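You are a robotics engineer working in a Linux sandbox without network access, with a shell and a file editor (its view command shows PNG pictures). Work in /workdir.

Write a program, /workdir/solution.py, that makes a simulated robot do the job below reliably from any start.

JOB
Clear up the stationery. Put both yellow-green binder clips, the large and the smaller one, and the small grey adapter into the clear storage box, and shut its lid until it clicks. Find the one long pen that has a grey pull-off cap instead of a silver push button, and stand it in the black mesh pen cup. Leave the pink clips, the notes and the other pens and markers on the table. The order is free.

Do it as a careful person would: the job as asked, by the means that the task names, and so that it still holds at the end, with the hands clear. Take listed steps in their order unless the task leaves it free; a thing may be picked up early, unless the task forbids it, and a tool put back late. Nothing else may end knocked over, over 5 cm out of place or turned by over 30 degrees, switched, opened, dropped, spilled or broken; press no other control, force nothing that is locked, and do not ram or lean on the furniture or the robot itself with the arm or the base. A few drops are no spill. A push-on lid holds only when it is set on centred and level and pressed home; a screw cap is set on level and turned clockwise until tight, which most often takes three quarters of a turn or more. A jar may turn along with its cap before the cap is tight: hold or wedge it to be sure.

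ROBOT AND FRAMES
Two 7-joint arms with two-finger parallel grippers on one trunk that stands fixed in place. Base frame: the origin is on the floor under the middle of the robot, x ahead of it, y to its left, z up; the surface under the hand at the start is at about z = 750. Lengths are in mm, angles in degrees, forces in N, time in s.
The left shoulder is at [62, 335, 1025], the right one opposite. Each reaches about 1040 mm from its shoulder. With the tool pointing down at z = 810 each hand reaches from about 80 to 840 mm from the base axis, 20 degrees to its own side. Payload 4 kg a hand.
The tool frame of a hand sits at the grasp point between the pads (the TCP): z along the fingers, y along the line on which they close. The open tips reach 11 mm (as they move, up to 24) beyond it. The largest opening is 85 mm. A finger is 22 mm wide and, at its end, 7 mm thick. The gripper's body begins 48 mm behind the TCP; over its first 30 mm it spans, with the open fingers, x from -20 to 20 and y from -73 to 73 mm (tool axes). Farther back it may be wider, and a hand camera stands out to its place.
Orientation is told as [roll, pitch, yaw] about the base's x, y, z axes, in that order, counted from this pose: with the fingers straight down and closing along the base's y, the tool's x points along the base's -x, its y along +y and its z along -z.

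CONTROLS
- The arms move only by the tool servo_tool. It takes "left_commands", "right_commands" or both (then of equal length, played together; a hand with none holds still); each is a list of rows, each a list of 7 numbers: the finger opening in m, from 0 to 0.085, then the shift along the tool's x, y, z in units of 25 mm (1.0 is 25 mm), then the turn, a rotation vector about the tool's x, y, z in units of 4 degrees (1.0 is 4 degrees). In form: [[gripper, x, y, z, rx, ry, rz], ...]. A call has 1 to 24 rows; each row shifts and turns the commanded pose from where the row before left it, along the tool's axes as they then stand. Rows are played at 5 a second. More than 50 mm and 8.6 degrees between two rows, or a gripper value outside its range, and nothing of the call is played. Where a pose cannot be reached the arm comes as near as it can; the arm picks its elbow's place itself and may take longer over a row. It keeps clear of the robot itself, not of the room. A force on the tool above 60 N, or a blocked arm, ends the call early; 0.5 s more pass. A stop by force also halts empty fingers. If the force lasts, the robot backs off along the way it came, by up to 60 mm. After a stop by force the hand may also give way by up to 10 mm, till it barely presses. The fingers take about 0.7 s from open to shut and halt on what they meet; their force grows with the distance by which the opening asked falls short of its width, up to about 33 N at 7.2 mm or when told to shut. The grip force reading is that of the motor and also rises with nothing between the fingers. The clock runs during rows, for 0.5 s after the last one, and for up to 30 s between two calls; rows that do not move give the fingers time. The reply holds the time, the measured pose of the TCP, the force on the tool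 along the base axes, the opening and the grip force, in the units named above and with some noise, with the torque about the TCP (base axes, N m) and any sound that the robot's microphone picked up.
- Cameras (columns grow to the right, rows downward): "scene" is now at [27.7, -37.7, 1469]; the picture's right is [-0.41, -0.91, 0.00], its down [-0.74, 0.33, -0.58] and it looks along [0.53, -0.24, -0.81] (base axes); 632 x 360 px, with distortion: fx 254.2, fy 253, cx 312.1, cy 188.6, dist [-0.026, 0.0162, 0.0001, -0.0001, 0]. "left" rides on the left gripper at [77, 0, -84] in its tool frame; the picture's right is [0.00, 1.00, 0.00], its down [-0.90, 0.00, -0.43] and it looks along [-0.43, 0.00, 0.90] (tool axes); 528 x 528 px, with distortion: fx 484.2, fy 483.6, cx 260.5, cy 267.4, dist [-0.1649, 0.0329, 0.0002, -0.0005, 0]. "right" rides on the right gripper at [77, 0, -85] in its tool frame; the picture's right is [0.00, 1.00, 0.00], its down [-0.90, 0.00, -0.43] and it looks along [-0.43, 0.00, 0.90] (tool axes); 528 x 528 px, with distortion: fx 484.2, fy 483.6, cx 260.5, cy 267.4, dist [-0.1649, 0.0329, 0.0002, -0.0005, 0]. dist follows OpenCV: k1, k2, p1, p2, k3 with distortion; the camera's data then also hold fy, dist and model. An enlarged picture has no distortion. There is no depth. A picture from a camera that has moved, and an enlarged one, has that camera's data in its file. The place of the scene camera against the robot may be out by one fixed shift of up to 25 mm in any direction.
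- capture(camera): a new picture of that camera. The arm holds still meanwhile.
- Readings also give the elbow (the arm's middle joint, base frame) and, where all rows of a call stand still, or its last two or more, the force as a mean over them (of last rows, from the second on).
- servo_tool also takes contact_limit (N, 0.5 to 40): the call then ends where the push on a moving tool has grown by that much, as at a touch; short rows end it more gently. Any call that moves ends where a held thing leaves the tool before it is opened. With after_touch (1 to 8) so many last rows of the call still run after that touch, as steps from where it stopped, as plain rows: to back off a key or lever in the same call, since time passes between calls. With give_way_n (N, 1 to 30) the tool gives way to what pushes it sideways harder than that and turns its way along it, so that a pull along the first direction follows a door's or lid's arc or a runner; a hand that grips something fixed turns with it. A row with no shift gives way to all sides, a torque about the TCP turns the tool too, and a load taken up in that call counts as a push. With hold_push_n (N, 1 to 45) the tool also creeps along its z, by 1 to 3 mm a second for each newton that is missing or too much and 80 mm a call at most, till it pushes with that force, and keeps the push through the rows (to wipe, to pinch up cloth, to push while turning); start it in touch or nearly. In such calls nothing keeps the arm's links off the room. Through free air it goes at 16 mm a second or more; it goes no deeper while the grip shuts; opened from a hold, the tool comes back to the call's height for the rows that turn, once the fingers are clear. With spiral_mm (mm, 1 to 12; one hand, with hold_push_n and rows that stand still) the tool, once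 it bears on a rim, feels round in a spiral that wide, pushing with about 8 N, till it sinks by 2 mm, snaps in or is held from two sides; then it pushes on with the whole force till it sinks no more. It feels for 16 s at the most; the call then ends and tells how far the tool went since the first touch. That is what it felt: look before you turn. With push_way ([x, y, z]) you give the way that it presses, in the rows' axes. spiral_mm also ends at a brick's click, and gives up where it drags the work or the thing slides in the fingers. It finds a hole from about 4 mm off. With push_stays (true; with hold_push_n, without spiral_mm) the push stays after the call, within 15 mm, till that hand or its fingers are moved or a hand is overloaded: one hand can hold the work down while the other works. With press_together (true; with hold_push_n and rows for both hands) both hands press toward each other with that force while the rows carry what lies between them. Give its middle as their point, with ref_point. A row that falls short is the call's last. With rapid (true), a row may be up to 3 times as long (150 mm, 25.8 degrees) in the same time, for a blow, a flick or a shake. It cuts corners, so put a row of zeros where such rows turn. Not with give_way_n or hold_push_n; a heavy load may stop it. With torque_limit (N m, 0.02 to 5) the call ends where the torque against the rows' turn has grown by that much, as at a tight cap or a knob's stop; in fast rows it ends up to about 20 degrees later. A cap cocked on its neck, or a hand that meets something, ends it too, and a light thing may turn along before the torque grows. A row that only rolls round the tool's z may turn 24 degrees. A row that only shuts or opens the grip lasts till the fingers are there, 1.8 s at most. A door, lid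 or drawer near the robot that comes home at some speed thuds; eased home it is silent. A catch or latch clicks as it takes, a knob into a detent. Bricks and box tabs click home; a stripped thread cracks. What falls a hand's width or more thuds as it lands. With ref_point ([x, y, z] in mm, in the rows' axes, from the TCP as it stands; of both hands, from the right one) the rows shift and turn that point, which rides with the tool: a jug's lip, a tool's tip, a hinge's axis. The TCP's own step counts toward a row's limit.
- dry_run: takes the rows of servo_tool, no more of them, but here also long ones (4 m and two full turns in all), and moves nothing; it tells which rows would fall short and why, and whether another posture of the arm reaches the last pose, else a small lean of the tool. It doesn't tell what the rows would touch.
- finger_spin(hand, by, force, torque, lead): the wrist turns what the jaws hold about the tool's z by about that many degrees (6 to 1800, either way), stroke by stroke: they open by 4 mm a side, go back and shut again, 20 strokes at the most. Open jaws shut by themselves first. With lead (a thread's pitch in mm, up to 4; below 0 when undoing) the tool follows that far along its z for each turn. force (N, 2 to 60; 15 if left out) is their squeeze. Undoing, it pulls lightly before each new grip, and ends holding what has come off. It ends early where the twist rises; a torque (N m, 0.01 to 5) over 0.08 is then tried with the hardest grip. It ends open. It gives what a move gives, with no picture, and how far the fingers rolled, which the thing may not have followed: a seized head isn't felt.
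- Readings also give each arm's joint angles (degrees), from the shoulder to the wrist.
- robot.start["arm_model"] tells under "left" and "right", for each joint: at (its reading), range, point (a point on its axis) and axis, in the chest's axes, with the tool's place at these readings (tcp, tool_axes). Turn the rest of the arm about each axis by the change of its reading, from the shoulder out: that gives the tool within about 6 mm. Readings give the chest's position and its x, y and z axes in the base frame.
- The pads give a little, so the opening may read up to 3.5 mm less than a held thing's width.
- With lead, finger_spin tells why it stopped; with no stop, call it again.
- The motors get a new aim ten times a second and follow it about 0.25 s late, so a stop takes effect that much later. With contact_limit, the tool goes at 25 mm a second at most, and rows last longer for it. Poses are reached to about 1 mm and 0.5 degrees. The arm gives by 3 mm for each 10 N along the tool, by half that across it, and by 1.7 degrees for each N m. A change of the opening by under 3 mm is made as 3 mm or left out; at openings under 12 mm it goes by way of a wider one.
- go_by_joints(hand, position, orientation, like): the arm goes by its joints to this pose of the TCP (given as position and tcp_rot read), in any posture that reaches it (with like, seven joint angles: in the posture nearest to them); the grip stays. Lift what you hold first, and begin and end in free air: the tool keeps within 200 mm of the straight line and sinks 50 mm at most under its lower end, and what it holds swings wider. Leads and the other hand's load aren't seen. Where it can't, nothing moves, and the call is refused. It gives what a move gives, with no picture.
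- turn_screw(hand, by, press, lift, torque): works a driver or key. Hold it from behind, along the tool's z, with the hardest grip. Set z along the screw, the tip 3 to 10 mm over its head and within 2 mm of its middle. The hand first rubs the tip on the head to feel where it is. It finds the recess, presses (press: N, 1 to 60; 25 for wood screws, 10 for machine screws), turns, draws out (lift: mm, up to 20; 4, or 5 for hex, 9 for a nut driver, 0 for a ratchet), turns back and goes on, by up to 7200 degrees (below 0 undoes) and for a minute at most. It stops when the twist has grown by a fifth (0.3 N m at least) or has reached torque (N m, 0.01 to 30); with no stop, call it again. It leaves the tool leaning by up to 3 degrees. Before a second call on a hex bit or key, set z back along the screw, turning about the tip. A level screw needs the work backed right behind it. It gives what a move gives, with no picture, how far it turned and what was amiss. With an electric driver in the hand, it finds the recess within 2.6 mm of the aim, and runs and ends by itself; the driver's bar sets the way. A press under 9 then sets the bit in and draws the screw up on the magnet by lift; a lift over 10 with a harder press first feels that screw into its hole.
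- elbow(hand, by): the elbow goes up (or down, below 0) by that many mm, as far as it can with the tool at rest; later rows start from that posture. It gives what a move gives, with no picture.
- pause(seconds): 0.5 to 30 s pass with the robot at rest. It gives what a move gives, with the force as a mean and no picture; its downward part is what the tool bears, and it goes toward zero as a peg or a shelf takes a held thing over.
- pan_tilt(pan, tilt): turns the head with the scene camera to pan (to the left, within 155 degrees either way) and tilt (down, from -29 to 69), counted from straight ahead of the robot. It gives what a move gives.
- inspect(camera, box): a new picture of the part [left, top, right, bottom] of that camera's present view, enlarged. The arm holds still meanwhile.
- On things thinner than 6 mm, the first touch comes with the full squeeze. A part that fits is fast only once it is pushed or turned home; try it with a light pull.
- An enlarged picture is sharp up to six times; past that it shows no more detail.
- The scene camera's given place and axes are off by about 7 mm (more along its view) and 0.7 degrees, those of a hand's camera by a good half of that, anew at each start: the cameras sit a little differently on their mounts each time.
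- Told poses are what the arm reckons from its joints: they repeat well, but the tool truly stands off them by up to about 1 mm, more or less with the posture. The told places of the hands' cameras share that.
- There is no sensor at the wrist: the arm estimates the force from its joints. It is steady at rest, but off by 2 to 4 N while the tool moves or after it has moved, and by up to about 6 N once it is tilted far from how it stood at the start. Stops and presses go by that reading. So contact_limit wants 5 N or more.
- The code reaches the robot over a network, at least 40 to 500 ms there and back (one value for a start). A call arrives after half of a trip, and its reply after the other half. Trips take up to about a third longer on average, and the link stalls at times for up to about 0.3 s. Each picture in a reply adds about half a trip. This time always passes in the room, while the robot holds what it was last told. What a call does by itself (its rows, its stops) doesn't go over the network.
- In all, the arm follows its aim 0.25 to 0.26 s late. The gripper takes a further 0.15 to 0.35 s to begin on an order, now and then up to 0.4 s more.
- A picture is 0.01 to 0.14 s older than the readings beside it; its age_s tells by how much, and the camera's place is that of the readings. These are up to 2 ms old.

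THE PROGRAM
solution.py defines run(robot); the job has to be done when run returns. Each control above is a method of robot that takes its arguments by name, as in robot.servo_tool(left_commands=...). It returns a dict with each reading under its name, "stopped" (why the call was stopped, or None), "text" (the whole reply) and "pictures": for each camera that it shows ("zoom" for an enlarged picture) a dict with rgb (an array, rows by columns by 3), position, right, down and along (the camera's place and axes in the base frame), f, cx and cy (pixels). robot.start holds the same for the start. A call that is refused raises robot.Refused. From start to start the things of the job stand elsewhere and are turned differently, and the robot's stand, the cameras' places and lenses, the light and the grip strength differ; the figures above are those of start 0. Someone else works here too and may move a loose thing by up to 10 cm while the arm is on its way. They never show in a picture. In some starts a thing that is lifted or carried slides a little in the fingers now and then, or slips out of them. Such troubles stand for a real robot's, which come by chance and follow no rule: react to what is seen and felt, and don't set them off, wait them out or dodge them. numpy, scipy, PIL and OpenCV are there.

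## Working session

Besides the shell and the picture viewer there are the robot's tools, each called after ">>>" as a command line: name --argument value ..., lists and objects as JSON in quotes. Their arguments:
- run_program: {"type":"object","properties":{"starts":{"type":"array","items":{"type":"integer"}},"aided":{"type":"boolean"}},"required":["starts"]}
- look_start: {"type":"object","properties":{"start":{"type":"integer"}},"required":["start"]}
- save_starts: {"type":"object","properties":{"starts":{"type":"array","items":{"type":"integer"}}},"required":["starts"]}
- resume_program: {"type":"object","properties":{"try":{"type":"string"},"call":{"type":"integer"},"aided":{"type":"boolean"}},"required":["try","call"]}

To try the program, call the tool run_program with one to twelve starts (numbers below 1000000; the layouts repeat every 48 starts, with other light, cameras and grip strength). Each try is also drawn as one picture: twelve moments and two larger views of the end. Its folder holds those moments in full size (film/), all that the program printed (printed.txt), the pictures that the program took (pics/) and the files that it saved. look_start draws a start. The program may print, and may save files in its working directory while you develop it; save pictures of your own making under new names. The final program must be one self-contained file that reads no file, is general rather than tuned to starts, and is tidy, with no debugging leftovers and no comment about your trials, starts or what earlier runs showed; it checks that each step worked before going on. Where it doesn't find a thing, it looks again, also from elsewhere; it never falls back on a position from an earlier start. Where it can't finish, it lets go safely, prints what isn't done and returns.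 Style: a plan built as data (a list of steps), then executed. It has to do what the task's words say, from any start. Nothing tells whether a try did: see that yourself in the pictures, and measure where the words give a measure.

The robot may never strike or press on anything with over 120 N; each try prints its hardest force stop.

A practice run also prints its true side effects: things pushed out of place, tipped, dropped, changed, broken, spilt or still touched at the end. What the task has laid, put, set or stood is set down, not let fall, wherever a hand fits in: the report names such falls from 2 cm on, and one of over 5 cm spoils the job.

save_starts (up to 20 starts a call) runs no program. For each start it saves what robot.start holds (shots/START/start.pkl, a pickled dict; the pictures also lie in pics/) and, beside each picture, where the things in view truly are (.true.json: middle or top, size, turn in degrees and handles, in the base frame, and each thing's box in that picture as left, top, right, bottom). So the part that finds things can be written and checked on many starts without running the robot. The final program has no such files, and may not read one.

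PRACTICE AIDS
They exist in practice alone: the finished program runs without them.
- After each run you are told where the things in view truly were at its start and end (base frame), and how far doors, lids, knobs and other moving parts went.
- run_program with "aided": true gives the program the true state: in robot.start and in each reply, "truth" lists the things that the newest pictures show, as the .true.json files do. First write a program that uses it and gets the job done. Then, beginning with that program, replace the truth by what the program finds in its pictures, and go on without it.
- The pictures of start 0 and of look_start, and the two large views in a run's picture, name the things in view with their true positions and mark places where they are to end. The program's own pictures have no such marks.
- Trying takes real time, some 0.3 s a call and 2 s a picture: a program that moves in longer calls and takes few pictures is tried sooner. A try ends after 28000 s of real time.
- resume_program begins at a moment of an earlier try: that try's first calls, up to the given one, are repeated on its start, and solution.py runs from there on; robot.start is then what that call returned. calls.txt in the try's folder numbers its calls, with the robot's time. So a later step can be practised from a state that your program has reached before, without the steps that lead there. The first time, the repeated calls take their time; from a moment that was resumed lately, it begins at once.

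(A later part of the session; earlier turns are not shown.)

View /workdir/viz/s.png

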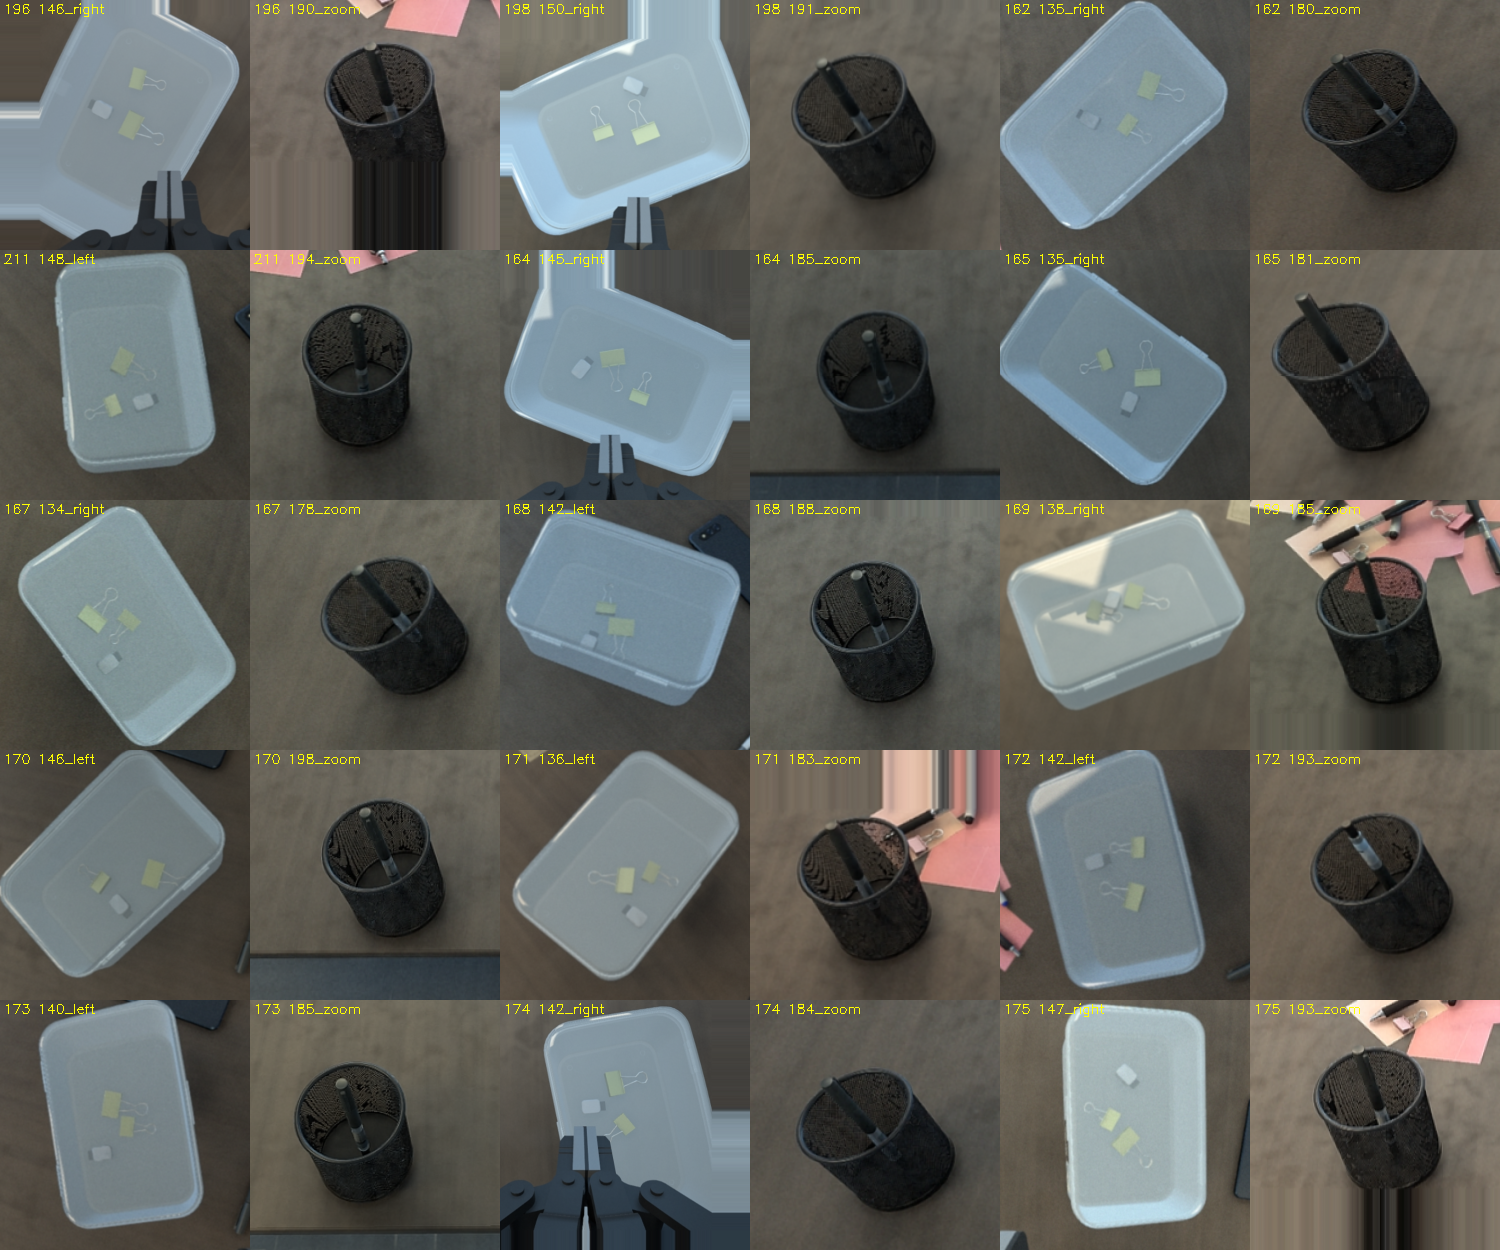

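>>> run_program --starts '[176,177,179,180,181,182,183,185,186,187,188,190]'

```text
start 176: the program ran to its end; ended at 298 s after 169 calls; force stops 0; side effects: none; picture: runs/036_start176/film.png
truly, at the start (base frame, mm): large binder clip middle [472.0, 17.0, 754.0], turned 97.0 degrees; storage box middle [624.0, -275.0, 798.0], turned 140.0 degrees; medium binder clip middle [444.0, -63.0, 753.0], turned -55.0 degrees; adapter middle [377.0, -54.0, 756.0], turned -145.0 degrees; storage box lid middle [512.0, -183.0, 827.0], turned to 182.3 degrees (shut 0.0, open 182.0); capped pen middle [470.0, -285.0, 755.0], turned 0.0 degrees; pen cup middle [547.0, 269.0, 799.0], turned 110.0 degrees; large green clip jaw middle [472.0, 19.0, 758.0], turned to -0.0 degrees (shut 0.0, open 36.0); upper large green clip handle middle [468.0, 47.0, 754.0], turned to -0.0 degrees (shut 0.0, open 162.0); lower large green clip handle middle [468.0, 47.0, 752.0], turned to -0.0 degrees (shut 0.0, open 162.0); medium green clip jaw middle [444.0, -64.0, 756.0], turned to -0.0 degrees (shut 0.0, open 36.0); pen cap middle [471.0, -229.0, 755.0], turned 0.0 degrees; upper medium green clip handle middle [457.0, -82.0, 754.0], turned to -0.0 degrees (shut 0.0, open 163.0); lower medium green clip handle middle [457.0, -82.0, 751.0], turned to -0.0 degrees (shut 0.0, open 163.0); black pen button middle [622.0, 28.0, 756.0], slid to -0.0 (shut 0.0, open 7.0); memo note middle [657.0, 43.0, 750.0], its own corners [[638.0, -7.0, 750.0], [708.0, 24.0, 750.0], [677.0, 93.0, 750.0], [607.0, 63.0, 750.0]], 100% lying open
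truly, at the end (base frame, mm): storage box middle [627.0, -277.0, 798.0], turned 140.0 degrees; adapter middle [633.0, -246.0, 759.0], turned 155.0 degrees; storage box lid middle [628.0, -279.0, 855.0], turned to -0.0 degrees (shut 0.0, open 182.0); capped pen middle [546.0, 271.0, 819.0], turned -22.0 degrees; pen cup middle [547.0, 269.0, 799.0], turned 110.0 degrees; pen cap middle [548.0, 270.0, 875.0], turned -22.0 degrees; phone middle [640.0, -482.0, 754.0], turned 84.0 degrees
truly, parts that move: storage box lid turns from 0 (shut) to 182 (open) degrees: 182.3 at the start, -0 to 182.3 on the way, -0 at the end; large green clip jaw turns from 0 (shut) to 36 (open) degrees: -0 at the start, -0 to -0 on the way, -0 at the end; upper large green clip handle turns from 0 (shut) to 162 (open) degrees: -0 at the start, -0 to -0 on the way, -0 at the end; lower large green clip handle turns from 0 (shut) to 162 (open) degrees: -0 at the start, -0 to -0 on the way, -0 at the end; medium green clip jaw turns from 0 (shut) to 36 (open) degrees: -0 at the start, -0 to -0 on the way, -0 at the end; upper medium green clip handle turns from 0 (shut) to 163 (open) degrees: -0 at the start, -0 to -0 on the way, -0 at the end; lower medium green clip handle turns from 0 (shut) to 163 (open) degrees: -0 at the start, -0 to -0 on the way, -0 at the end; black pen button slides from 0 (shut) to 7 (open) mm: -0 at the start, -0 to -0 on the way, -0 at the end
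Done.

start 177: the program ran to its end; ended at 265 s after 151 calls; force stops 0; side effects: none; picture: runs/036_start177/film.png
truly, at the start (base frame, mm): large binder clip middle [361.0, 22.0, 754.0], turned -126.0 degrees; storage box middle [691.0, -85.0, 798.0], turned -13.0 degrees; adapter middle [508.0, -371.0, 756.0], turned 42.0 degrees; storage box lid middle [833.0, -117.0, 827.0], turned to 182.3 degrees (shut 0.0, open 182.0); capped pen middle [470.0, -235.0, 755.0], turned 0.0 degrees; pen cup middle [447.0, 295.0, 799.0], turned -142.0 degrees; medium green clip jaw middle [376.0, -263.0, 756.0], turned to -0.0 degrees (shut 0.0, open 36.0); upper medium green clip handle middle [368.0, -242.0, 754.0], turned to -0.0 degrees (shut 0.0, open 163.0); pen cap middle [471.0, -179.0, 755.0], turned 0.0 degrees; upper large green clip handle middle [343.0, -2.0, 754.0], turned to -0.0 degrees (shut 0.0, open 162.0); lower large green clip handle middle [343.0, -2.0, 752.0], turned to -0.0 degrees (shut 0.0, open 162.0); large green clip jaw middle [360.0, 21.0, 758.0], turned to -0.0 degrees (shut 0.0, open 36.0)
truly, at the end (base frame, mm): storage box middle [693.0, -82.0, 798.0], turned -11.0 degrees; medium binder clip middle [720.0, -57.0, 756.0], turned 139.0 degrees; adapter middle [658.0, -45.0, 759.0], turned -12.0 degrees; storage box lid middle [691.0, -82.0, 855.0], turned to -0.0 degrees (shut 0.0, open 182.0); capped pen middle [450.0, 291.0, 819.0], turned -123.0 degrees; pen cup middle [447.0, 295.0, 799.0], turned -142.0 degrees; pen cap middle [450.0, 290.0, 875.0], turned -123.0 degrees; phone middle [640.0, -432.0, 754.0], turned 84.0 degrees
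truly, parts that move: storage box lid turns from 0 (shut) to 182 (open) degrees: 182.3 at the start, -0 to 182.3 on the way, -0 at the end; medium green clip jaw turns from 0 (shut) to 36 (open) degrees: -0 at the start, -0 to -0 on the way, -0 at the end; upper medium green clip handle turns from 0 (shut) to 163 (open) degrees: -0 at the start, -0 to -0 on the way, -0 at the end; upper large green clip handle turns from 0 (shut) to 162 (open) degrees: -0 at the start, -0 to -0 on the way, -0 at the end; lower large green clip handle turns from 0 (shut) to 162 (open) degrees: -0 at the start, -0 to -0 on the way, -0 at the end; large green clip jaw turns from 0 (shut) to 36 (open) degrees: -0 at the start, -0 to -0 on the way, -0 at the end; black pen button slides from 0 (shut) to 7 (open) mm: -0 at the start, -0 to -0 on the way, -0 at the end; small pink clip jaw turns from 0 (shut) to 36 (open) degrees: -0 at the start, -0 to -0 on the way, -0 at the end
Done.

start 179: the program ran to its end; ended at 277 s after 151 calls; force stops 0; side effects: none; picture: runs/036_start179/film.png
truly, at the start (base frame, mm): large binder clip middle [549.0, 106.0, 754.0], turned -78.0 degrees; storage box middle [846.0, -121.0, 798.0], turned -133.0 degrees; medium binder clip middle [367.0, -231.0, 753.0], turned 72.0 degrees; adapter middle [434.0, -73.0, 756.0], turned -45.0 degrees; storage box lid middle [747.0, -227.0, 827.0], turned to 182.3 degrees (shut 0.0, open 182.0); capped pen middle [470.0, -235.0, 755.0], turned 0.0 degrees; pen cup middle [483.0, 323.0, 799.0], turned -114.0 degrees; medium green clip jaw middle [368.0, -230.0, 756.0], turned to -0.0 degrees (shut 0.0, open 36.0); upper medium green clip handle middle [375.0, -209.0, 754.0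], turned to -0.0 degrees (shut 0.0, open 163.0); lower medium green clip handle middle [374.0, -209.0, 751.0], turned to -0.0 degrees (shut 0.0, open 163.0)
truly, at the end (base frame, mm): large binder clip middle [876.0, -88.0, 757.0], turned -114.0 degrees; storage box middle [848.0, -119.0, 798.0], turned -133.0 degrees; adapter middle [830.0, -43.0, 759.0], turned 1.0 degrees; storage box lid middle [850.0, -118.0, 855.0], turned to -0.0 degrees (shut 0.0, open 182.0); capped pen middle [488.0, 326.0, 819.0], turned -115.0 degrees; pen cup middle [483.0, 323.0, 799.0], turned -114.0 degrees; pen cap middle [488.0, 325.0, 875.0], turned -115.0 degrees; phone middle [640.0, -432.0, 754.0], turned 84.0 degrees
truly, parts that move: storage box lid turns from 0 (shut) to 182 (open) degrees: 182.3 at the start, -0 to 182.3 on the way, -0 at the end; medium green clip jaw turns from 0 (shut) to 36 (open) degrees: -0 at the start, -0 to -0 on the way, -0 at the end; upper medium green clip handle turns from 0 (shut) to 163 (open) degrees: -0 at the start, -0 to -0 on the way, -0 at the end; lower medium green clip handle turns from 0 (shut) to 163 (open) degrees: -0 at the start, -0 to -0 on the way, -0 at the end; large green clip jaw turns from 0 (shut) to 36 (open) degrees: -0 at the start, -0 to -0 on the way, -0 at the end; upper large green clip handle turns from 0 (shut) to 162 (open) degrees: -0 at the start, -0 to -0 on the way, -0 at the end; lower large green clip handle turns from 0 (shut) to 162 (open) degrees: -0 at the start, -0 to -0 on the way, -0 at the end; small pink clip jaw turns from 0 (shut) to 36 (open) degrees: -0 at the start, -0 to -0 on the way, -0 at the end
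Done.

start 180: the program ran to its end; ended at 321 s after 152 calls; force stops 0; side effects: none; picture: runs/036_start180/film.png
truly, at the start (base frame, mm): large binder clip middle [522.0, 224.0, 754.0], turned -51.0 degrees; storage box middle [663.0, -209.0, 798.0], turned -38.0 degrees; medium binder clip middle [389.0, -227.0, 753.0], turned 112.0 degrees; adapter middle [490.0, 22.0, 756.0], turned -117.0 degrees; storage box lid middle [778.0, -297.0, 827.0], turned to 182.3 degrees (shut 0.0, open 182.0); capped pen middle [470.0, -235.0, 755.0], turned 0.0 degrees; pen cup middle [620.0, 361.0, 799.0], turned 166.0 degrees; medium green clip jaw middle [388.0, -226.0, 756.0], turned to -0.0 degrees (shut 0.0, open 36.0); upper medium green clip handle middle [380.0, -206.0, 754.0], turned to -0.0 degrees (shut 0.0, open 163.0); lower medium green clip handle middle [380.0, -206.0, 751.0], turned to -0.0 degrees (shut 0.0, open 163.0); pen cap middle [471.0, -179.0, 755.0], turned 0.0 degrees
truly, at the end (base frame, mm): large binder clip middle [720.0, -173.0, 757.0], turned -78.0 degrees; storage box middle [664.0, -207.0, 798.0], turned -37.0 degrees; adapter middle [681.0, -250.0, 759.0], turned -36.0 degrees; storage box lid middle [663.0, -206.0, 855.0], turned to -0.0 degrees (shut 0.0, open 182.0); capped pen middle [626.0, 362.0, 819.0], turned -105.0 degrees; pen cup middle [620.0, 361.0, 799.0], turned 166.0 degrees; pen cap middle [626.0, 361.0, 875.0], turned -105.0 degrees; phone middle [640.0, -432.0, 754.0], turned 84.0 degrees
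truly, parts that move: storage box lid turns from 0 (shut) to 182 (open) degrees: 182.3 at the start, -0 to 182.3 on the way, -0 at the end; medium green clip jaw turns from 0 (shut) to 36 (open) degrees: -0 at the start, -0 to -0 on the way, -0 at the end; upper medium green clip handle turns from 0 (shut) to 163 (open) degrees: -0 at the start, -0 to -0 on the way, -0 at the end; lower medium green clip handle turns from 0 (shut) to 163 (open) degrees: -0 at the start, -0 to -0 on the way, -0 at the end; large green clip jaw turns from 0 (shut) to 36 (open) degrees: -0 at the start, -0 to -0 on the way, -0 at the end; upper large green clip handle turns from 0 (shut) to 162 (open) degrees: -0 at the start, -0 to -0 on the way, -0 at the end; lower large green clip handle turns from 0 (shut) to 162 (open) degrees: -0 at the start, -0 to -0 on the way, -0 at the end; small pink clip jaw turns from 0 (shut) to 36 (open) degrees: -0 at the start, -0 to -0 on the way, -0 at the end
Done.

start 181: the program ran to its end; ended at 285 s after 151 calls; force stops 0; side effects: none; picture: runs/036_start181/film.png
truly, at the start (base frame, mm): large binder clip middle [566.0, -108.0, 754.0], turned -9.0 degrees; storage box middle [764.0, -170.0, 798.0], turned -143.0 degrees; medium binder clip middle [471.0, 75.0, 753.0], turned -16.0 degrees; adapter middle [490.0, -102.0, 756.0], turned 44.0 degrees; storage box lid middle [648.0, -257.0, 827.0], turned to 182.3 degrees (shut 0.0, open 182.0); capped pen middle [520.0, -235.0, 755.0], turned 0.0 degrees; pen cup middle [666.0, 400.0, 799.0], turned 173.0 degrees; medium green clip jaw middle [472.0, 74.0, 756.0], turned to -0.0 degrees (shut 0.0, open 36.0); upper medium green clip handle middle [493.0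, 68.0, 754.0], turned to -0.0 degrees (shut 0.0, open 163.0); lower medium green clip handle middle [493.0, 68.0, 751.0], turned to -0.0 degrees (shut 0.0, open 163.0); black pen button middle [672.0, 78.0, 756.0], slid to -0.0 (shut 0.0, open 7.0); memo note middle [696.0, 195.0, 750.0], its own corners [[728.0, 152.0, 750.0], [739.0, 227.0, 750.0], [664.0, 239.0, 750.0], [653.0, 164.0, 750.0]], 100% lying open; memo note middle [707.0, 93.0, 750.0], its own corners [[688.0, 43.0, 750.0], [757.0, 74.0, 750.0], [727.0, 143.0, 750.0], [657.0, 113.0, 750.0]], 100% lying open; large green clip jaw middle [568.0, -108.0, 758.0], turned to -0.0 degrees (shut 0.0, open 36.0); small pink clip jaw middle [704.0, 246.0, 755.0], turned to -0.0 degrees (shut 0.0, open 36.0)
truly, at the end (base frame, mm): storage box middle [766.0, -168.0, 798.0], turned -142.0 degrees; adapter middle [733.0, -160.0, 759.0], turned 37.0 degrees; storage box lid middle [768.0, -167.0, 855.0], turned to -0.0 degrees (shut 0.0, open 182.0); capped pen middle [670.0, 401.0, 819.0], turned -27.0 degrees; pen cup middle [666.0, 400.0, 799.0], turned 174.0 degrees; pen cap middle [672.0, 401.0, 875.0], turned -27.0 degrees; phone middle [690.0, -432.0, 754.0], turned 84.0 degrees
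truly, parts that move: storage box lid turns from 0 (shut) to 182 (open) degrees: 182.3 at the start, -0 to 182.3 on the way, -0 at the end; medium green clip jaw turns from 0 (shut) to 36 (open) degrees: -0 at the start, -0 to -0 on the way, -0 at the end; upper medium green clip handle turns from 0 (shut) to 163 (open) degrees: -0 at the start, -0 to -0 on the way, -0 at the end; lower medium green clip handle turns from 0 (shut) to 163 (open) degrees: -0 at the start, -0 to -0 on the way, -0 at the end; black pen button slides from 0 (shut) to 7 (open) mm: -0 at the start, -0 to -0 on the way, -0 at the end; large green clip jaw turns from 0 (shut) to 36 (open) degrees: -0 at the start, -0 to -0 on the way, -0 at the end; small pink clip jaw turns from 0 (shut) to 36 (open) degrees: -0 at the start, -0 to -0 on the way, -0 at the end; upper large green clip handle turns from 0 (shut) to 162 (open) degrees: -0 at the start, -0 to -0 on the way, -0 at the end
Done.

start 182: the program ran to its end; ended at 307 s after 167 calls; force stops 0; side effects: none; picture: runs/036_start182/film.png
truly, at the start (base frame, mm): large binder clip middle [455.0, -84.0, 754.0], turned -127.0 degrees; storage box middle [790.0, -142.0, 798.0], turned 37.0 degrees; medium binder clip middle [425.0, -8.0, 753.0], turned 58.0 degrees; adapter middle [567.0, 18.0, 756.0], turned 8.0 degrees; storage box lid middle [906.0, -55.0, 827.0], turned to 182.3 degrees (shut 0.0, open 182.0); capped pen middle [420.0, -235.0, 755.0], turned 0.0 degrees; pen cup middle [414.0, 295.0, 799.0], turned -114.0 degrees; pen cap middle [421.0, -179.0, 755.0], turned 0.0 degrees; upper large green clip handle middle [437.0, -108.0, 754.0], turned to -0.0 degrees (shut 0.0, open 162.0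); lower large green clip handle middle [437.0, -108.0, 752.0], turned to -0.0 degrees (shut 0.0, open 162.0); large green clip jaw middle [454.0, -85.0, 758.0], turned to -0.0 degrees (shut 0.0, open 36.0); medium green clip jaw middle [426.0, -7.0, 756.0], turned to -0.0 degrees (shut 0.0, open 36.0); upper medium green clip handle middle [438.0, 12.0, 754.0], turned to -0.0 degrees (shut 0.0, open 163.0); lower medium green clip handle middle [438.0, 12.0, 751.0], turned to -0.0 degrees (shut 0.0, open 163.0)
truly, at the end (base frame, mm): storage box middle [792.0, -143.0, 798.0], turned 36.0 degrees; storage box lid middle [790.0, -144.0, 855.0], turned to -0.0 degrees (shut 0.0, open 182.0); capped pen middle [413.0, 299.0, 819.0], turned -17.0 degrees; pen cup middle [414.0, 295.0, 799.0], turned -114.0 degrees; pen cap middle [414.0, 298.0, 875.0], turned -17.0 degrees; phone middle [590.0, -432.0, 754.0], turned 84.0 degrees
truly, parts that move: storage box lid turns from 0 (shut) to 182 (open) degrees: 182.3 at the start, -0 to 182.3 on the way, -0 at the end; upper large green clip handle turns from 0 (shut) to 162 (open) degrees: -0 at the start, -0 to -0 on the way, -0 at the end; lower large green clip handle turns from 0 (shut) to 162 (open) degrees: -0 at the start, -0 to -0 on the way, -0 at the end; large green clip jaw turns from 0 (shut) to 36 (open) degrees: -0 at the start, -0 to -0 on the way, -0 at the end; medium green clip jaw turns from 0 (shut) to 36 (open) degrees: -0 at the start, -0 to -0 on the way, -0 at the end; upper medium green clip handle turns from 0 (shut) to 163 (open) degrees: -0 at the start, -0 to -0 on the way, -0 at the end; lower medium green clip handle turns from 0 (shut) to 163 (open) degrees: -0 at the start, -0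 to -0 on the way, -0 at the end; black pen button slides from 0 (shut) to 7 (open) mm: -0 at the start, -0 to -0 on the way, -0 at the end
Done.

start 183: the program ran to its end; ended at 261 s after 151 calls; force stops 0; side effects: none; picture: runs/036_start183/film.png
truly, at the start (base frame, mm): storage box middle [814.0, -150.0, 798.0], turned -146.0 degrees; adapter middle [645.0, -87.0, 756.0], turned 172.0 degrees; storage box lid middle [693.0, -230.0, 827.0], turned to 182.3 degrees (shut 0.0, open 182.0); capped pen middle [470.0, -235.0, 755.0], turned 0.0 degrees; pen cup middle [435.0, 261.0, 799.0], turned -154.0 degrees; large green clip jaw middle [409.0, 113.0, 758.0], turned to -0.0 degrees (shut 0.0, open 36.0); upper large green clip handle middle [383.0, 125.0, 754.0], turned to -0.0 degrees (shut 0.0, open 162.0); black pen button middle [622.0, 78.0, 756.0], slid to -0.0 (shut 0.0, open 7.0); memo note middle [646.0, 195.0, 750.0], its own corners [[678.0, 152.0, 750.0], [690.0, 227.0, 750.0], [614.0, 239.0, 750.0], [603.0, 164.0, 750.0]], 100% lying open; memo note middle [657.0, 93.0, 750.0], its own corners [[638.0, 43.0, 750.0], [708.0, 74.0, 750.0], [677.0, 143.0, 750.0], [607.0, 113.0, 750.0]], 100% lying open; small pink clip jaw middle [654.0, 246.0, 755.0], turned to -0.0 degrees (shut 0.0, open 36.0); gel pen middle [688.0, 108.0, 755.0], turned 113.0 degrees; small binder clip middle [654.0, 246.0, 753.0], turned -50.0 degrees
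truly, at the end (base frame, mm): storage box middle [815.0, -149.0, 798.0], turned -147.0 degrees; adapter middle [832.0, -100.0, 759.0], turned -141.0 degrees; storage box lid middle [817.0, -147.0, 855.0], turned to -0.0 degrees (shut 0.0, open 182.0); capped pen middle [434.0, 260.0, 819.0], turned -27.0 degrees; pen cup middle [435.0, 261.0, 799.0], turned -154.0 degrees; pen cap middle [434.0, 260.0, 875.0], turned -27.0 degrees; phone middle [640.0, -432.0, 754.0], turned 84.0 degrees
truly, parts that move: storage box lid turns from 0 (shut) to 182 (open) degrees: 182.3 at the start, -0 to 182.3 on the way, -0 at the end; large green clip jaw turns from 0 (shut) to 36 (open) degrees: -0 at the start, -0 to -0 on the way, -0 at the end; upper large green clip handle turns from 0 (shut) to 162 (open) degrees: -0 at the start, -0 to -0 on the way, -0 at the end; black pen button slides from 0 (shut) to 7 (open) mm: -0 at the start, -0 to -0 on the way, -0 at the end; small pink clip jaw turns from 0 (shut) to 36 (open) degrees: -0 at the start, -0 to -0 on the way, -0 at the end; lower large green clip handle turns from 0 (shut) to 162 (open) degrees: -0 at the start, -0 to -0 on the way, -0 at the end; upper small pink clip handle turns from 0 (shut) to 165 (open) degrees: -0 at the start, -0 to -0 on the way, -0 at the end; lower small pink clip handle turns from 0 (shut) to 165 (open) degrees: -0 at the start, -0 to -0 on the way, -0 at the end
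Done.

start 185: the program ran to its end; ended at 293 s after 181 calls; force stops 0; side effects: none; picture: runs/036_start185/film.png
truly, at the start (base frame, mm): large binder clip middle [741.0, -86.0, 754.0], turned -102.0 degrees; storage box middle [579.0, -89.0, 798.0], turned 177.0 degrees; medium binder clip middle [387.0, -202.0, 753.0], turned 77.0 degrees; adapter middle [359.0, -329.0, 756.0], turned 144.0 degrees; storage box lid middle [434.0, -80.0, 827.0], turned to 182.3 degrees (shut 0.0, open 182.0); capped pen middle [470.0, -235.0, 755.0], turned 0.0 degrees; pen cup middle [351.0, 84.0, 799.0], turned 167.0 degrees; medium green clip jaw middle [387.0, -201.0, 756.0], turned to -0.0 degrees (shut 0.0, open 36.0); upper medium green clip handle middle [392.0, -179.0, 754.0], turned to -0.0 degrees (shut 0.0, open 163.0); lower medium green clip handle middle [392.0, -179.0, 751.0], turned to -0.0 degrees (shut 0.0, open 163.0); pen cap middle [471.0, -179.0, 755.0], turned 0.0 degrees
truly, at the end (base frame, mm): large binder clip middle [595.0, -118.0, 757.0], turned -169.0 degrees; storage box middle [579.0, -87.0, 798.0], turned 176.0 degrees; adapter middle [543.0, -86.0, 759.0], turned 176.0 degrees; storage box lid middle [581.0, -87.0, 855.0], turned to -0.0 degrees (shut 0.0, open 182.0); capped pen middle [353.0, 86.0, 830.0], turned 168.0 degrees; pen cup middle [351.0, 84.0, 799.0], turned 167.0 degrees; phone middle [640.0, -432.0, 754.0], turned 84.0 degrees
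truly, parts that move: storage box lid turns from 0 (shut) to 182 (open) degrees: 182.3 at the start, -0 to 182.3 on the way, -0 at the end; medium green clip jaw turns from 0 (shut) to 36 (open) degrees: -0 at the start, -0 to -0 on the way, -0 at the end; upper medium green clip handle turns from 0 (shut) to 163 (open) degrees: -0 at the start, -0 to -0 on the way, -0 at the end; lower medium green clip handle turns from 0 (shut) to 163 (open) degrees: -0 at the start, -0 to -0 on the way, -0 at the end; black pen button slides from 0 (shut) to 7 (open) mm: -0 at the start, -0 to -0 on the way, -0 at the end; small pink clip jaw turns from 0 (shut) to 36 (open) degrees: -0 at the start, -0 to -0 on the way, -0 at the end; upper large green clip handle turns from 0 (shut) to 162 (open) degrees: -0 at the start, -0 to -0 on the way, -0 at the end; lower large green clip handle turns from 0 (shut) to 162 (open) degrees: -0 at the start, -0 to -0 on the way, -0 at the end
Done.

start 186: the program ran to its end; ended at 309 s after 155 calls; force stops 0; side effects: none; picture: runs/036_start186/film.png
truly, at the start (base frame, mm): large binder clip middle [522.0, 40.0, 754.0], turned 98.0 degrees; storage box middle [758.0, -217.0, 798.0], turned 115.0 degrees; medium binder clip middle [421.0, 57.0, 753.0], turned 79.0 degrees; adapter middle [514.0, 1.0, 756.0], turned 162.0 degrees; storage box lid middle [696.0, -86.0, 827.0], turned to 182.3 degrees (shut 0.0, open 182.0); capped pen middle [470.0, -235.0, 755.0], turned 0.0 degrees; pen cup middle [494.0, 235.0, 799.0], turned -24.0 degrees; pen cap middle [471.0, -179.0, 755.0], turned 0.0 degrees; medium green clip jaw middle [421.0, 58.0, 756.0], turned to -0.0 degrees (shut 0.0, open 36.0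); upper medium green clip handle middle [425.0, 80.0, 754.0], turned to -0.0 degrees (shut 0.0, open 163.0); lower medium green clip handle middle [425.0, 80.0, 751.0], turned to -0.0 degrees (shut 0.0, open 163.0); upper large green clip handle middle [518.0, 70.0, 754.0], turned to -0.0 degrees (shut 0.0, open 162.0); lower large green clip handle middle [518.0, 70.0, 752.0], turned to -0.0 degrees (shut 0.0, open 162.0); large green clip jaw middle [522.0, 42.0, 758.0], turned to -0.0 degrees (shut 0.0, open 36.0)
truly, at the end (base frame, mm): storage box middle [761.0, -218.0, 798.0], turned 115.0 degrees; adapter middle [769.0, -177.0, 759.0], turned 116.0 degrees; storage box lid middle [761.0, -220.0, 855.0], turned to -0.0 degrees (shut 0.0, open 182.0); capped pen middle [496.0, 233.0, 819.0], turned -37.0 degrees; pen cup middle [494.0, 235.0, 799.0], turned -24.0 degrees; pen cap middle [497.0, 232.0, 875.0], turned -37.0 degrees; phone middle [640.0, -432.0, 754.0], turned 84.0 degrees
truly, parts that move: storage box lid turns from 0 (shut) to 182 (open) degrees: 182.3 at the start, -0 to 182.3 on the way, -0 at the end; medium green clip jaw turns from 0 (shut) to 36 (open) degrees: -0 at the start, -0 to -0 on the way, -0 at the end; upper medium green clip handle turns from 0 (shut) to 163 (open) degrees: -0 at the start, -0 to -0 on the way, -0 at the end; lower medium green clip handle turns from 0 (shut) to 163 (open) degrees: -0 at the start, -0 to -0 on the way, -0 at the end; upper large green clip handle turns from 0 (shut) to 162 (open) degrees: -0 at the start, -0 to -0 on the way, -0 at the end; lower large green clip handle turns from 0 (shut) to 162 (open) degrees: -0 at the start, -0 to -0 on the way, -0 at the end; large green clip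 jaw turns from 0 (shut) to 36 (open) degrees: -0 at the start, -0 to -0 on the way, -0 at the end; black pen button slides from 0 (shut) to 7 (open) mm: -0 at the start, -0 to -0 on the way, -0 at the end
Done.

start 187: the program ran to its end; ended at 304 s after 165 calls; force stops 0; side effects: none; picture: runs/036_start187/film.png
truly, at the start (base frame, mm): large binder clip middle [782.0, -27.0, 754.0], turned 9.0 degrees; storage box middle [886.0, -232.0, 798.0], turned -179.0 degrees; medium binder clip middle [572.0, -192.0, 753.0], turned -135.0 degrees; adapter middle [454.0, -211.0, 756.0], turned -180.0 degrees; storage box lid middle [741.0, -236.0, 827.0], turned to 182.3 degrees (shut 0.0, open 182.0); capped pen middle [520.0, -235.0, 755.0], turned 0.0 degrees; pen cup middle [479.0, 288.0, 799.0], turned -93.0 degrees
truly, at the end (base frame, mm): storage box middle [889.0, -231.0, 798.0], turned -179.0 degrees; adapter middle [943.0, -170.0, 759.0], turned -129.0 degrees; storage box lid middle [892.0, -231.0, 855.0], turned to -0.0 degrees (shut 0.0, open 182.0); capped pen middle [483.0, 285.0, 819.0], turned -26.0 degrees; pen cup middle [479.0, 288.0, 799.0], turned -93.0 degrees; pen cap middle [484.0, 285.0, 875.0], turned -26.0 degrees; phone middle [690.0, -432.0, 754.0], turned 84.0 degrees
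truly, parts that move: storage box lid turns from 0 (shut) to 182 (open) degrees: 182.3 at the start, -0 to 182.3 on the way, -0 at the end; medium green clip jaw turns from 0 (shut) to 36 (open) degrees: -0 at the start, -0 to -0 on the way, -0 at the end; black pen button slides from 0 (shut) to 7 (open) mm: -0 at the start, -0 to -0 on the way, -0 at the end; small pink clip jaw turns from 0 (shut) to 36 (open) degrees: -0 at the start, -0 to -0 on the way, -0 at the end; upper small pink clip handle turns from 0 (shut) to 165 (open) degrees: -0 at the start, -0 to -0 on the way, -0 at the end; lower small pink clip handle turns from 0 (shut) to 165 (open) degrees: -0 at the start, -0 to -0 on the way, -0 at the end; upper medium green clip handle turns from 0 (shut) to 163 (open) degrees: -0 at the start, -0 to -0 on the way, -0 at the end; lower medium green clip handle turns from 0 (shut) to 163 (open) degrees: -0 at the start, -0 to -0 on the way, -0 at the end
Done.

start 188: the program ran to its end; ended at 308 s after 156 calls; force stops 0; side effects: none; picture: runs/036_start188/film.png
truly, at the start (base frame, mm): large binder clip middle [464.0, 163.0, 754.0], turned 93.0 degrees; storage box middle [642.0, -240.0, 798.0], turned 25.0 degrees; adapter middle [351.0, -110.0, 756.0], turned 96.0 degrees; storage box lid middle [774.0, -179.0, 827.0], turned to 182.3 degrees (shut 0.0, open 182.0); capped pen middle [470.0, -235.0, 755.0], turned 0.0 degrees; pen cup middle [449.0, 378.0, 799.0], turned 129.0 degrees; large green clip jaw middle [464.0, 165.0, 758.0], turned to -0.0 degrees (shut 0.0, open 36.0); medium green clip jaw middle [366.0, -223.0, 756.0], turned to -0.0 degrees (shut 0.0, open 36.0); upper medium green clip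 handle middle [343.0, -223.0, 754.0], turned to -0.0 degrees (shut 0.0, open 163.0); upper large green clip handle middle [463.0, 193.0, 754.0], turned to -0.0 degrees (shut 0.0, open 162.0); lower large green clip handle middle [463.0, 193.0, 752.0], turned to -0.0 degrees (shut 0.0, open 162.0); pen cap middle [471.0, -179.0, 755.0], turned 0.0 degrees
truly, at the end (base frame, mm): storage box middle [642.0, -242.0, 798.0], turned 25.0 degrees; adapter middle [643.0, -209.0, 759.0], turned 39.0 degrees; storage box lid middle [640.0, -243.0, 855.0], turned to -0.0 degrees (shut 0.0, open 182.0); capped pen middle [452.0, 378.0, 819.0], turned -7.0 degrees; pen cup middle [449.0, 378.0, 799.0], turned 129.0 degrees; pen cap middle [454.0, 378.0, 875.0], turned -7.0 degrees; phone middle [640.0, -432.0, 754.0], turned 84.0 degrees
truly, parts that move: storage box lid turns from 0 (shut) to 182 (open) degrees: 182.3 at the start, -0 to 182.3 on the way, -0 at the end; large green clip jaw turns from 0 (shut) to 36 (open) degrees: -0 at the start, -0 to -0 on the way, -0 at the end; medium green clip jaw turns from 0 (shut) to 36 (open) degrees: -0 at the start, -0 to -0 on the way, -0 at the end; upper medium green clip handle turns from 0 (shut) to 163 (open) degrees: -0 at the start, -0 to -0 on the way, -0 at the end; upper large green clip handle turns from 0 (shut) to 162 (open) degrees: -0 at the start, -0 to -0 on the way, -0 at the end; lower large green clip handle turns from 0 (shut) to 162 (open) degrees: -0 at the start, -0 to -0 on the way, -0 at the end; small pink clip jaw turns from 0 (shut) to 36 (open) degrees: -0 at the start, -0 to -0 on the way, -0 at the end; black pen refill slides from 0 (shut) to 7 (open) mm: -0 at the start, -0 to -0 on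 the way, -0 at the end
Done.

start 190: the program ran to its end; ended at 274 s after 161 calls; force stops 0; side effects: none; picture: runs/036_start190/film.png
truly, at the start (base frame, mm): large binder clip middle [305.0, 150.0, 754.0], turned 57.0 degrees; storage box middle [576.0, -238.0, 798.0], turned 43.0 degrees; medium binder clip middle [559.0, -46.0, 753.0], turned 105.0 degrees; adapter middle [337.0, -322.0, 756.0], turned -106.0 degrees; storage box lid middle [682.0, -140.0, 827.0], turned to 182.3 degrees (shut 0.0, open 182.0); capped pen middle [420.0, -235.0, 755.0], turned 0.0 degrees; pen cup middle [402.0, 365.0, 799.0], turned 111.0 degrees; large green clip jaw middle [305.0, 151.0, 758.0], turned to -0.0 degrees (shut 0.0, open 36.0); upper large green clip handle middle [321.0, 175.0, 754.0], turned to -0.0 degrees (shut 0.0, open 162.0); lower large green clip handle middle [321.0, 175.0, 752.0], turned to -0.0 degrees (shut 0.0, open 162.0); pen cap middle [421.0, -179.0, 755.0], turned 0.0 degrees; black pen button middle [572.0, 78.0, 756.0], slid to -0.0 (shut 0.0, open 7.0); upper medium green clip handle middle [553.0, -23.0, 754.0], turned to -0.0 degrees (shut 0.0, open 163.0); lower medium green clip handle middle [553.0, -24.0, 751.0], turned to -0.0 degrees (shut 0.0, open 163.0); medium green clip jaw middle [559.0, -45.0, 756.0], turned to -0.0 degrees (shut 0.0, open 36.0)
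truly, at the end (base frame, mm): storage box middle [575.0, -240.0, 798.0], turned 43.0 degrees; adapter middle [622.0, -233.0, 759.0], turned 43.0 degrees; storage box lid middle [574.0, -242.0, 855.0], turned to -0.0 degrees (shut 0.0, open 182.0); capped pen middle [402.0, 369.0, 819.0], turned 5.0 degrees; pen cup middle [402.0, 365.0, 799.0], turned 111.0 degrees; pen cap middle [403.0, 369.0, 875.0], turned 5.0 degrees; phone middle [590.0, -432.0, 754.0], turned 84.0 degrees
truly, parts that move: storage box lid turns from 0 (shut) to 182 (open) degrees: 182.3 at the start, -0 to 182.3 on the way, -0 at the end; large green clip jaw turns from 0 (shut) to 36 (open) degrees: -0 at the start, -0 to -0 on the way, -0 at the end; upper large green clip handle turns from 0 (shut) to 162 (open) degrees: -0 at the start, -0 to -0 on the way, -0 at the end; lower large green clip handle turns from 0 (shut) to 162 (open) degrees: -0 at the start, -0 to -0 on the way, -0 at the end; black pen button slides from 0 (shut) to 7 (open) mm: -0 at the start, -0 to -0 on the way, -0 at the end; upper medium green clip handle turns from 0 (shut) to 163 (open) degrees: -0 at the start, -0 to -0 on the way, -0 at the end; lower medium green clip handle turns from 0 (shut) to 163 (open) degrees: -0 at the start, -0 to -0 on the way, -0 at the end; medium green clip jaw turns from 0 (shut) to 36 (open) degrees: -0 at the start, -0 to -0 on the way, -0 at the end
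Done.
```

```bash
cd /workdir && python3 dev/endsheet.py 036 176:627,-277:547,269 177:693,-82:447,295 179:848,-119:483,323 180:664,-207:620,361 181:766,-168:666,400 182:792,-143:414,295 183:815,-149:435,261 185:579,-87:351,84 186:761,-218:494,235 187:889,-231:479,288 188:642,-242:449,378 190:575,-240:402,365
```

```text
(no output)
```

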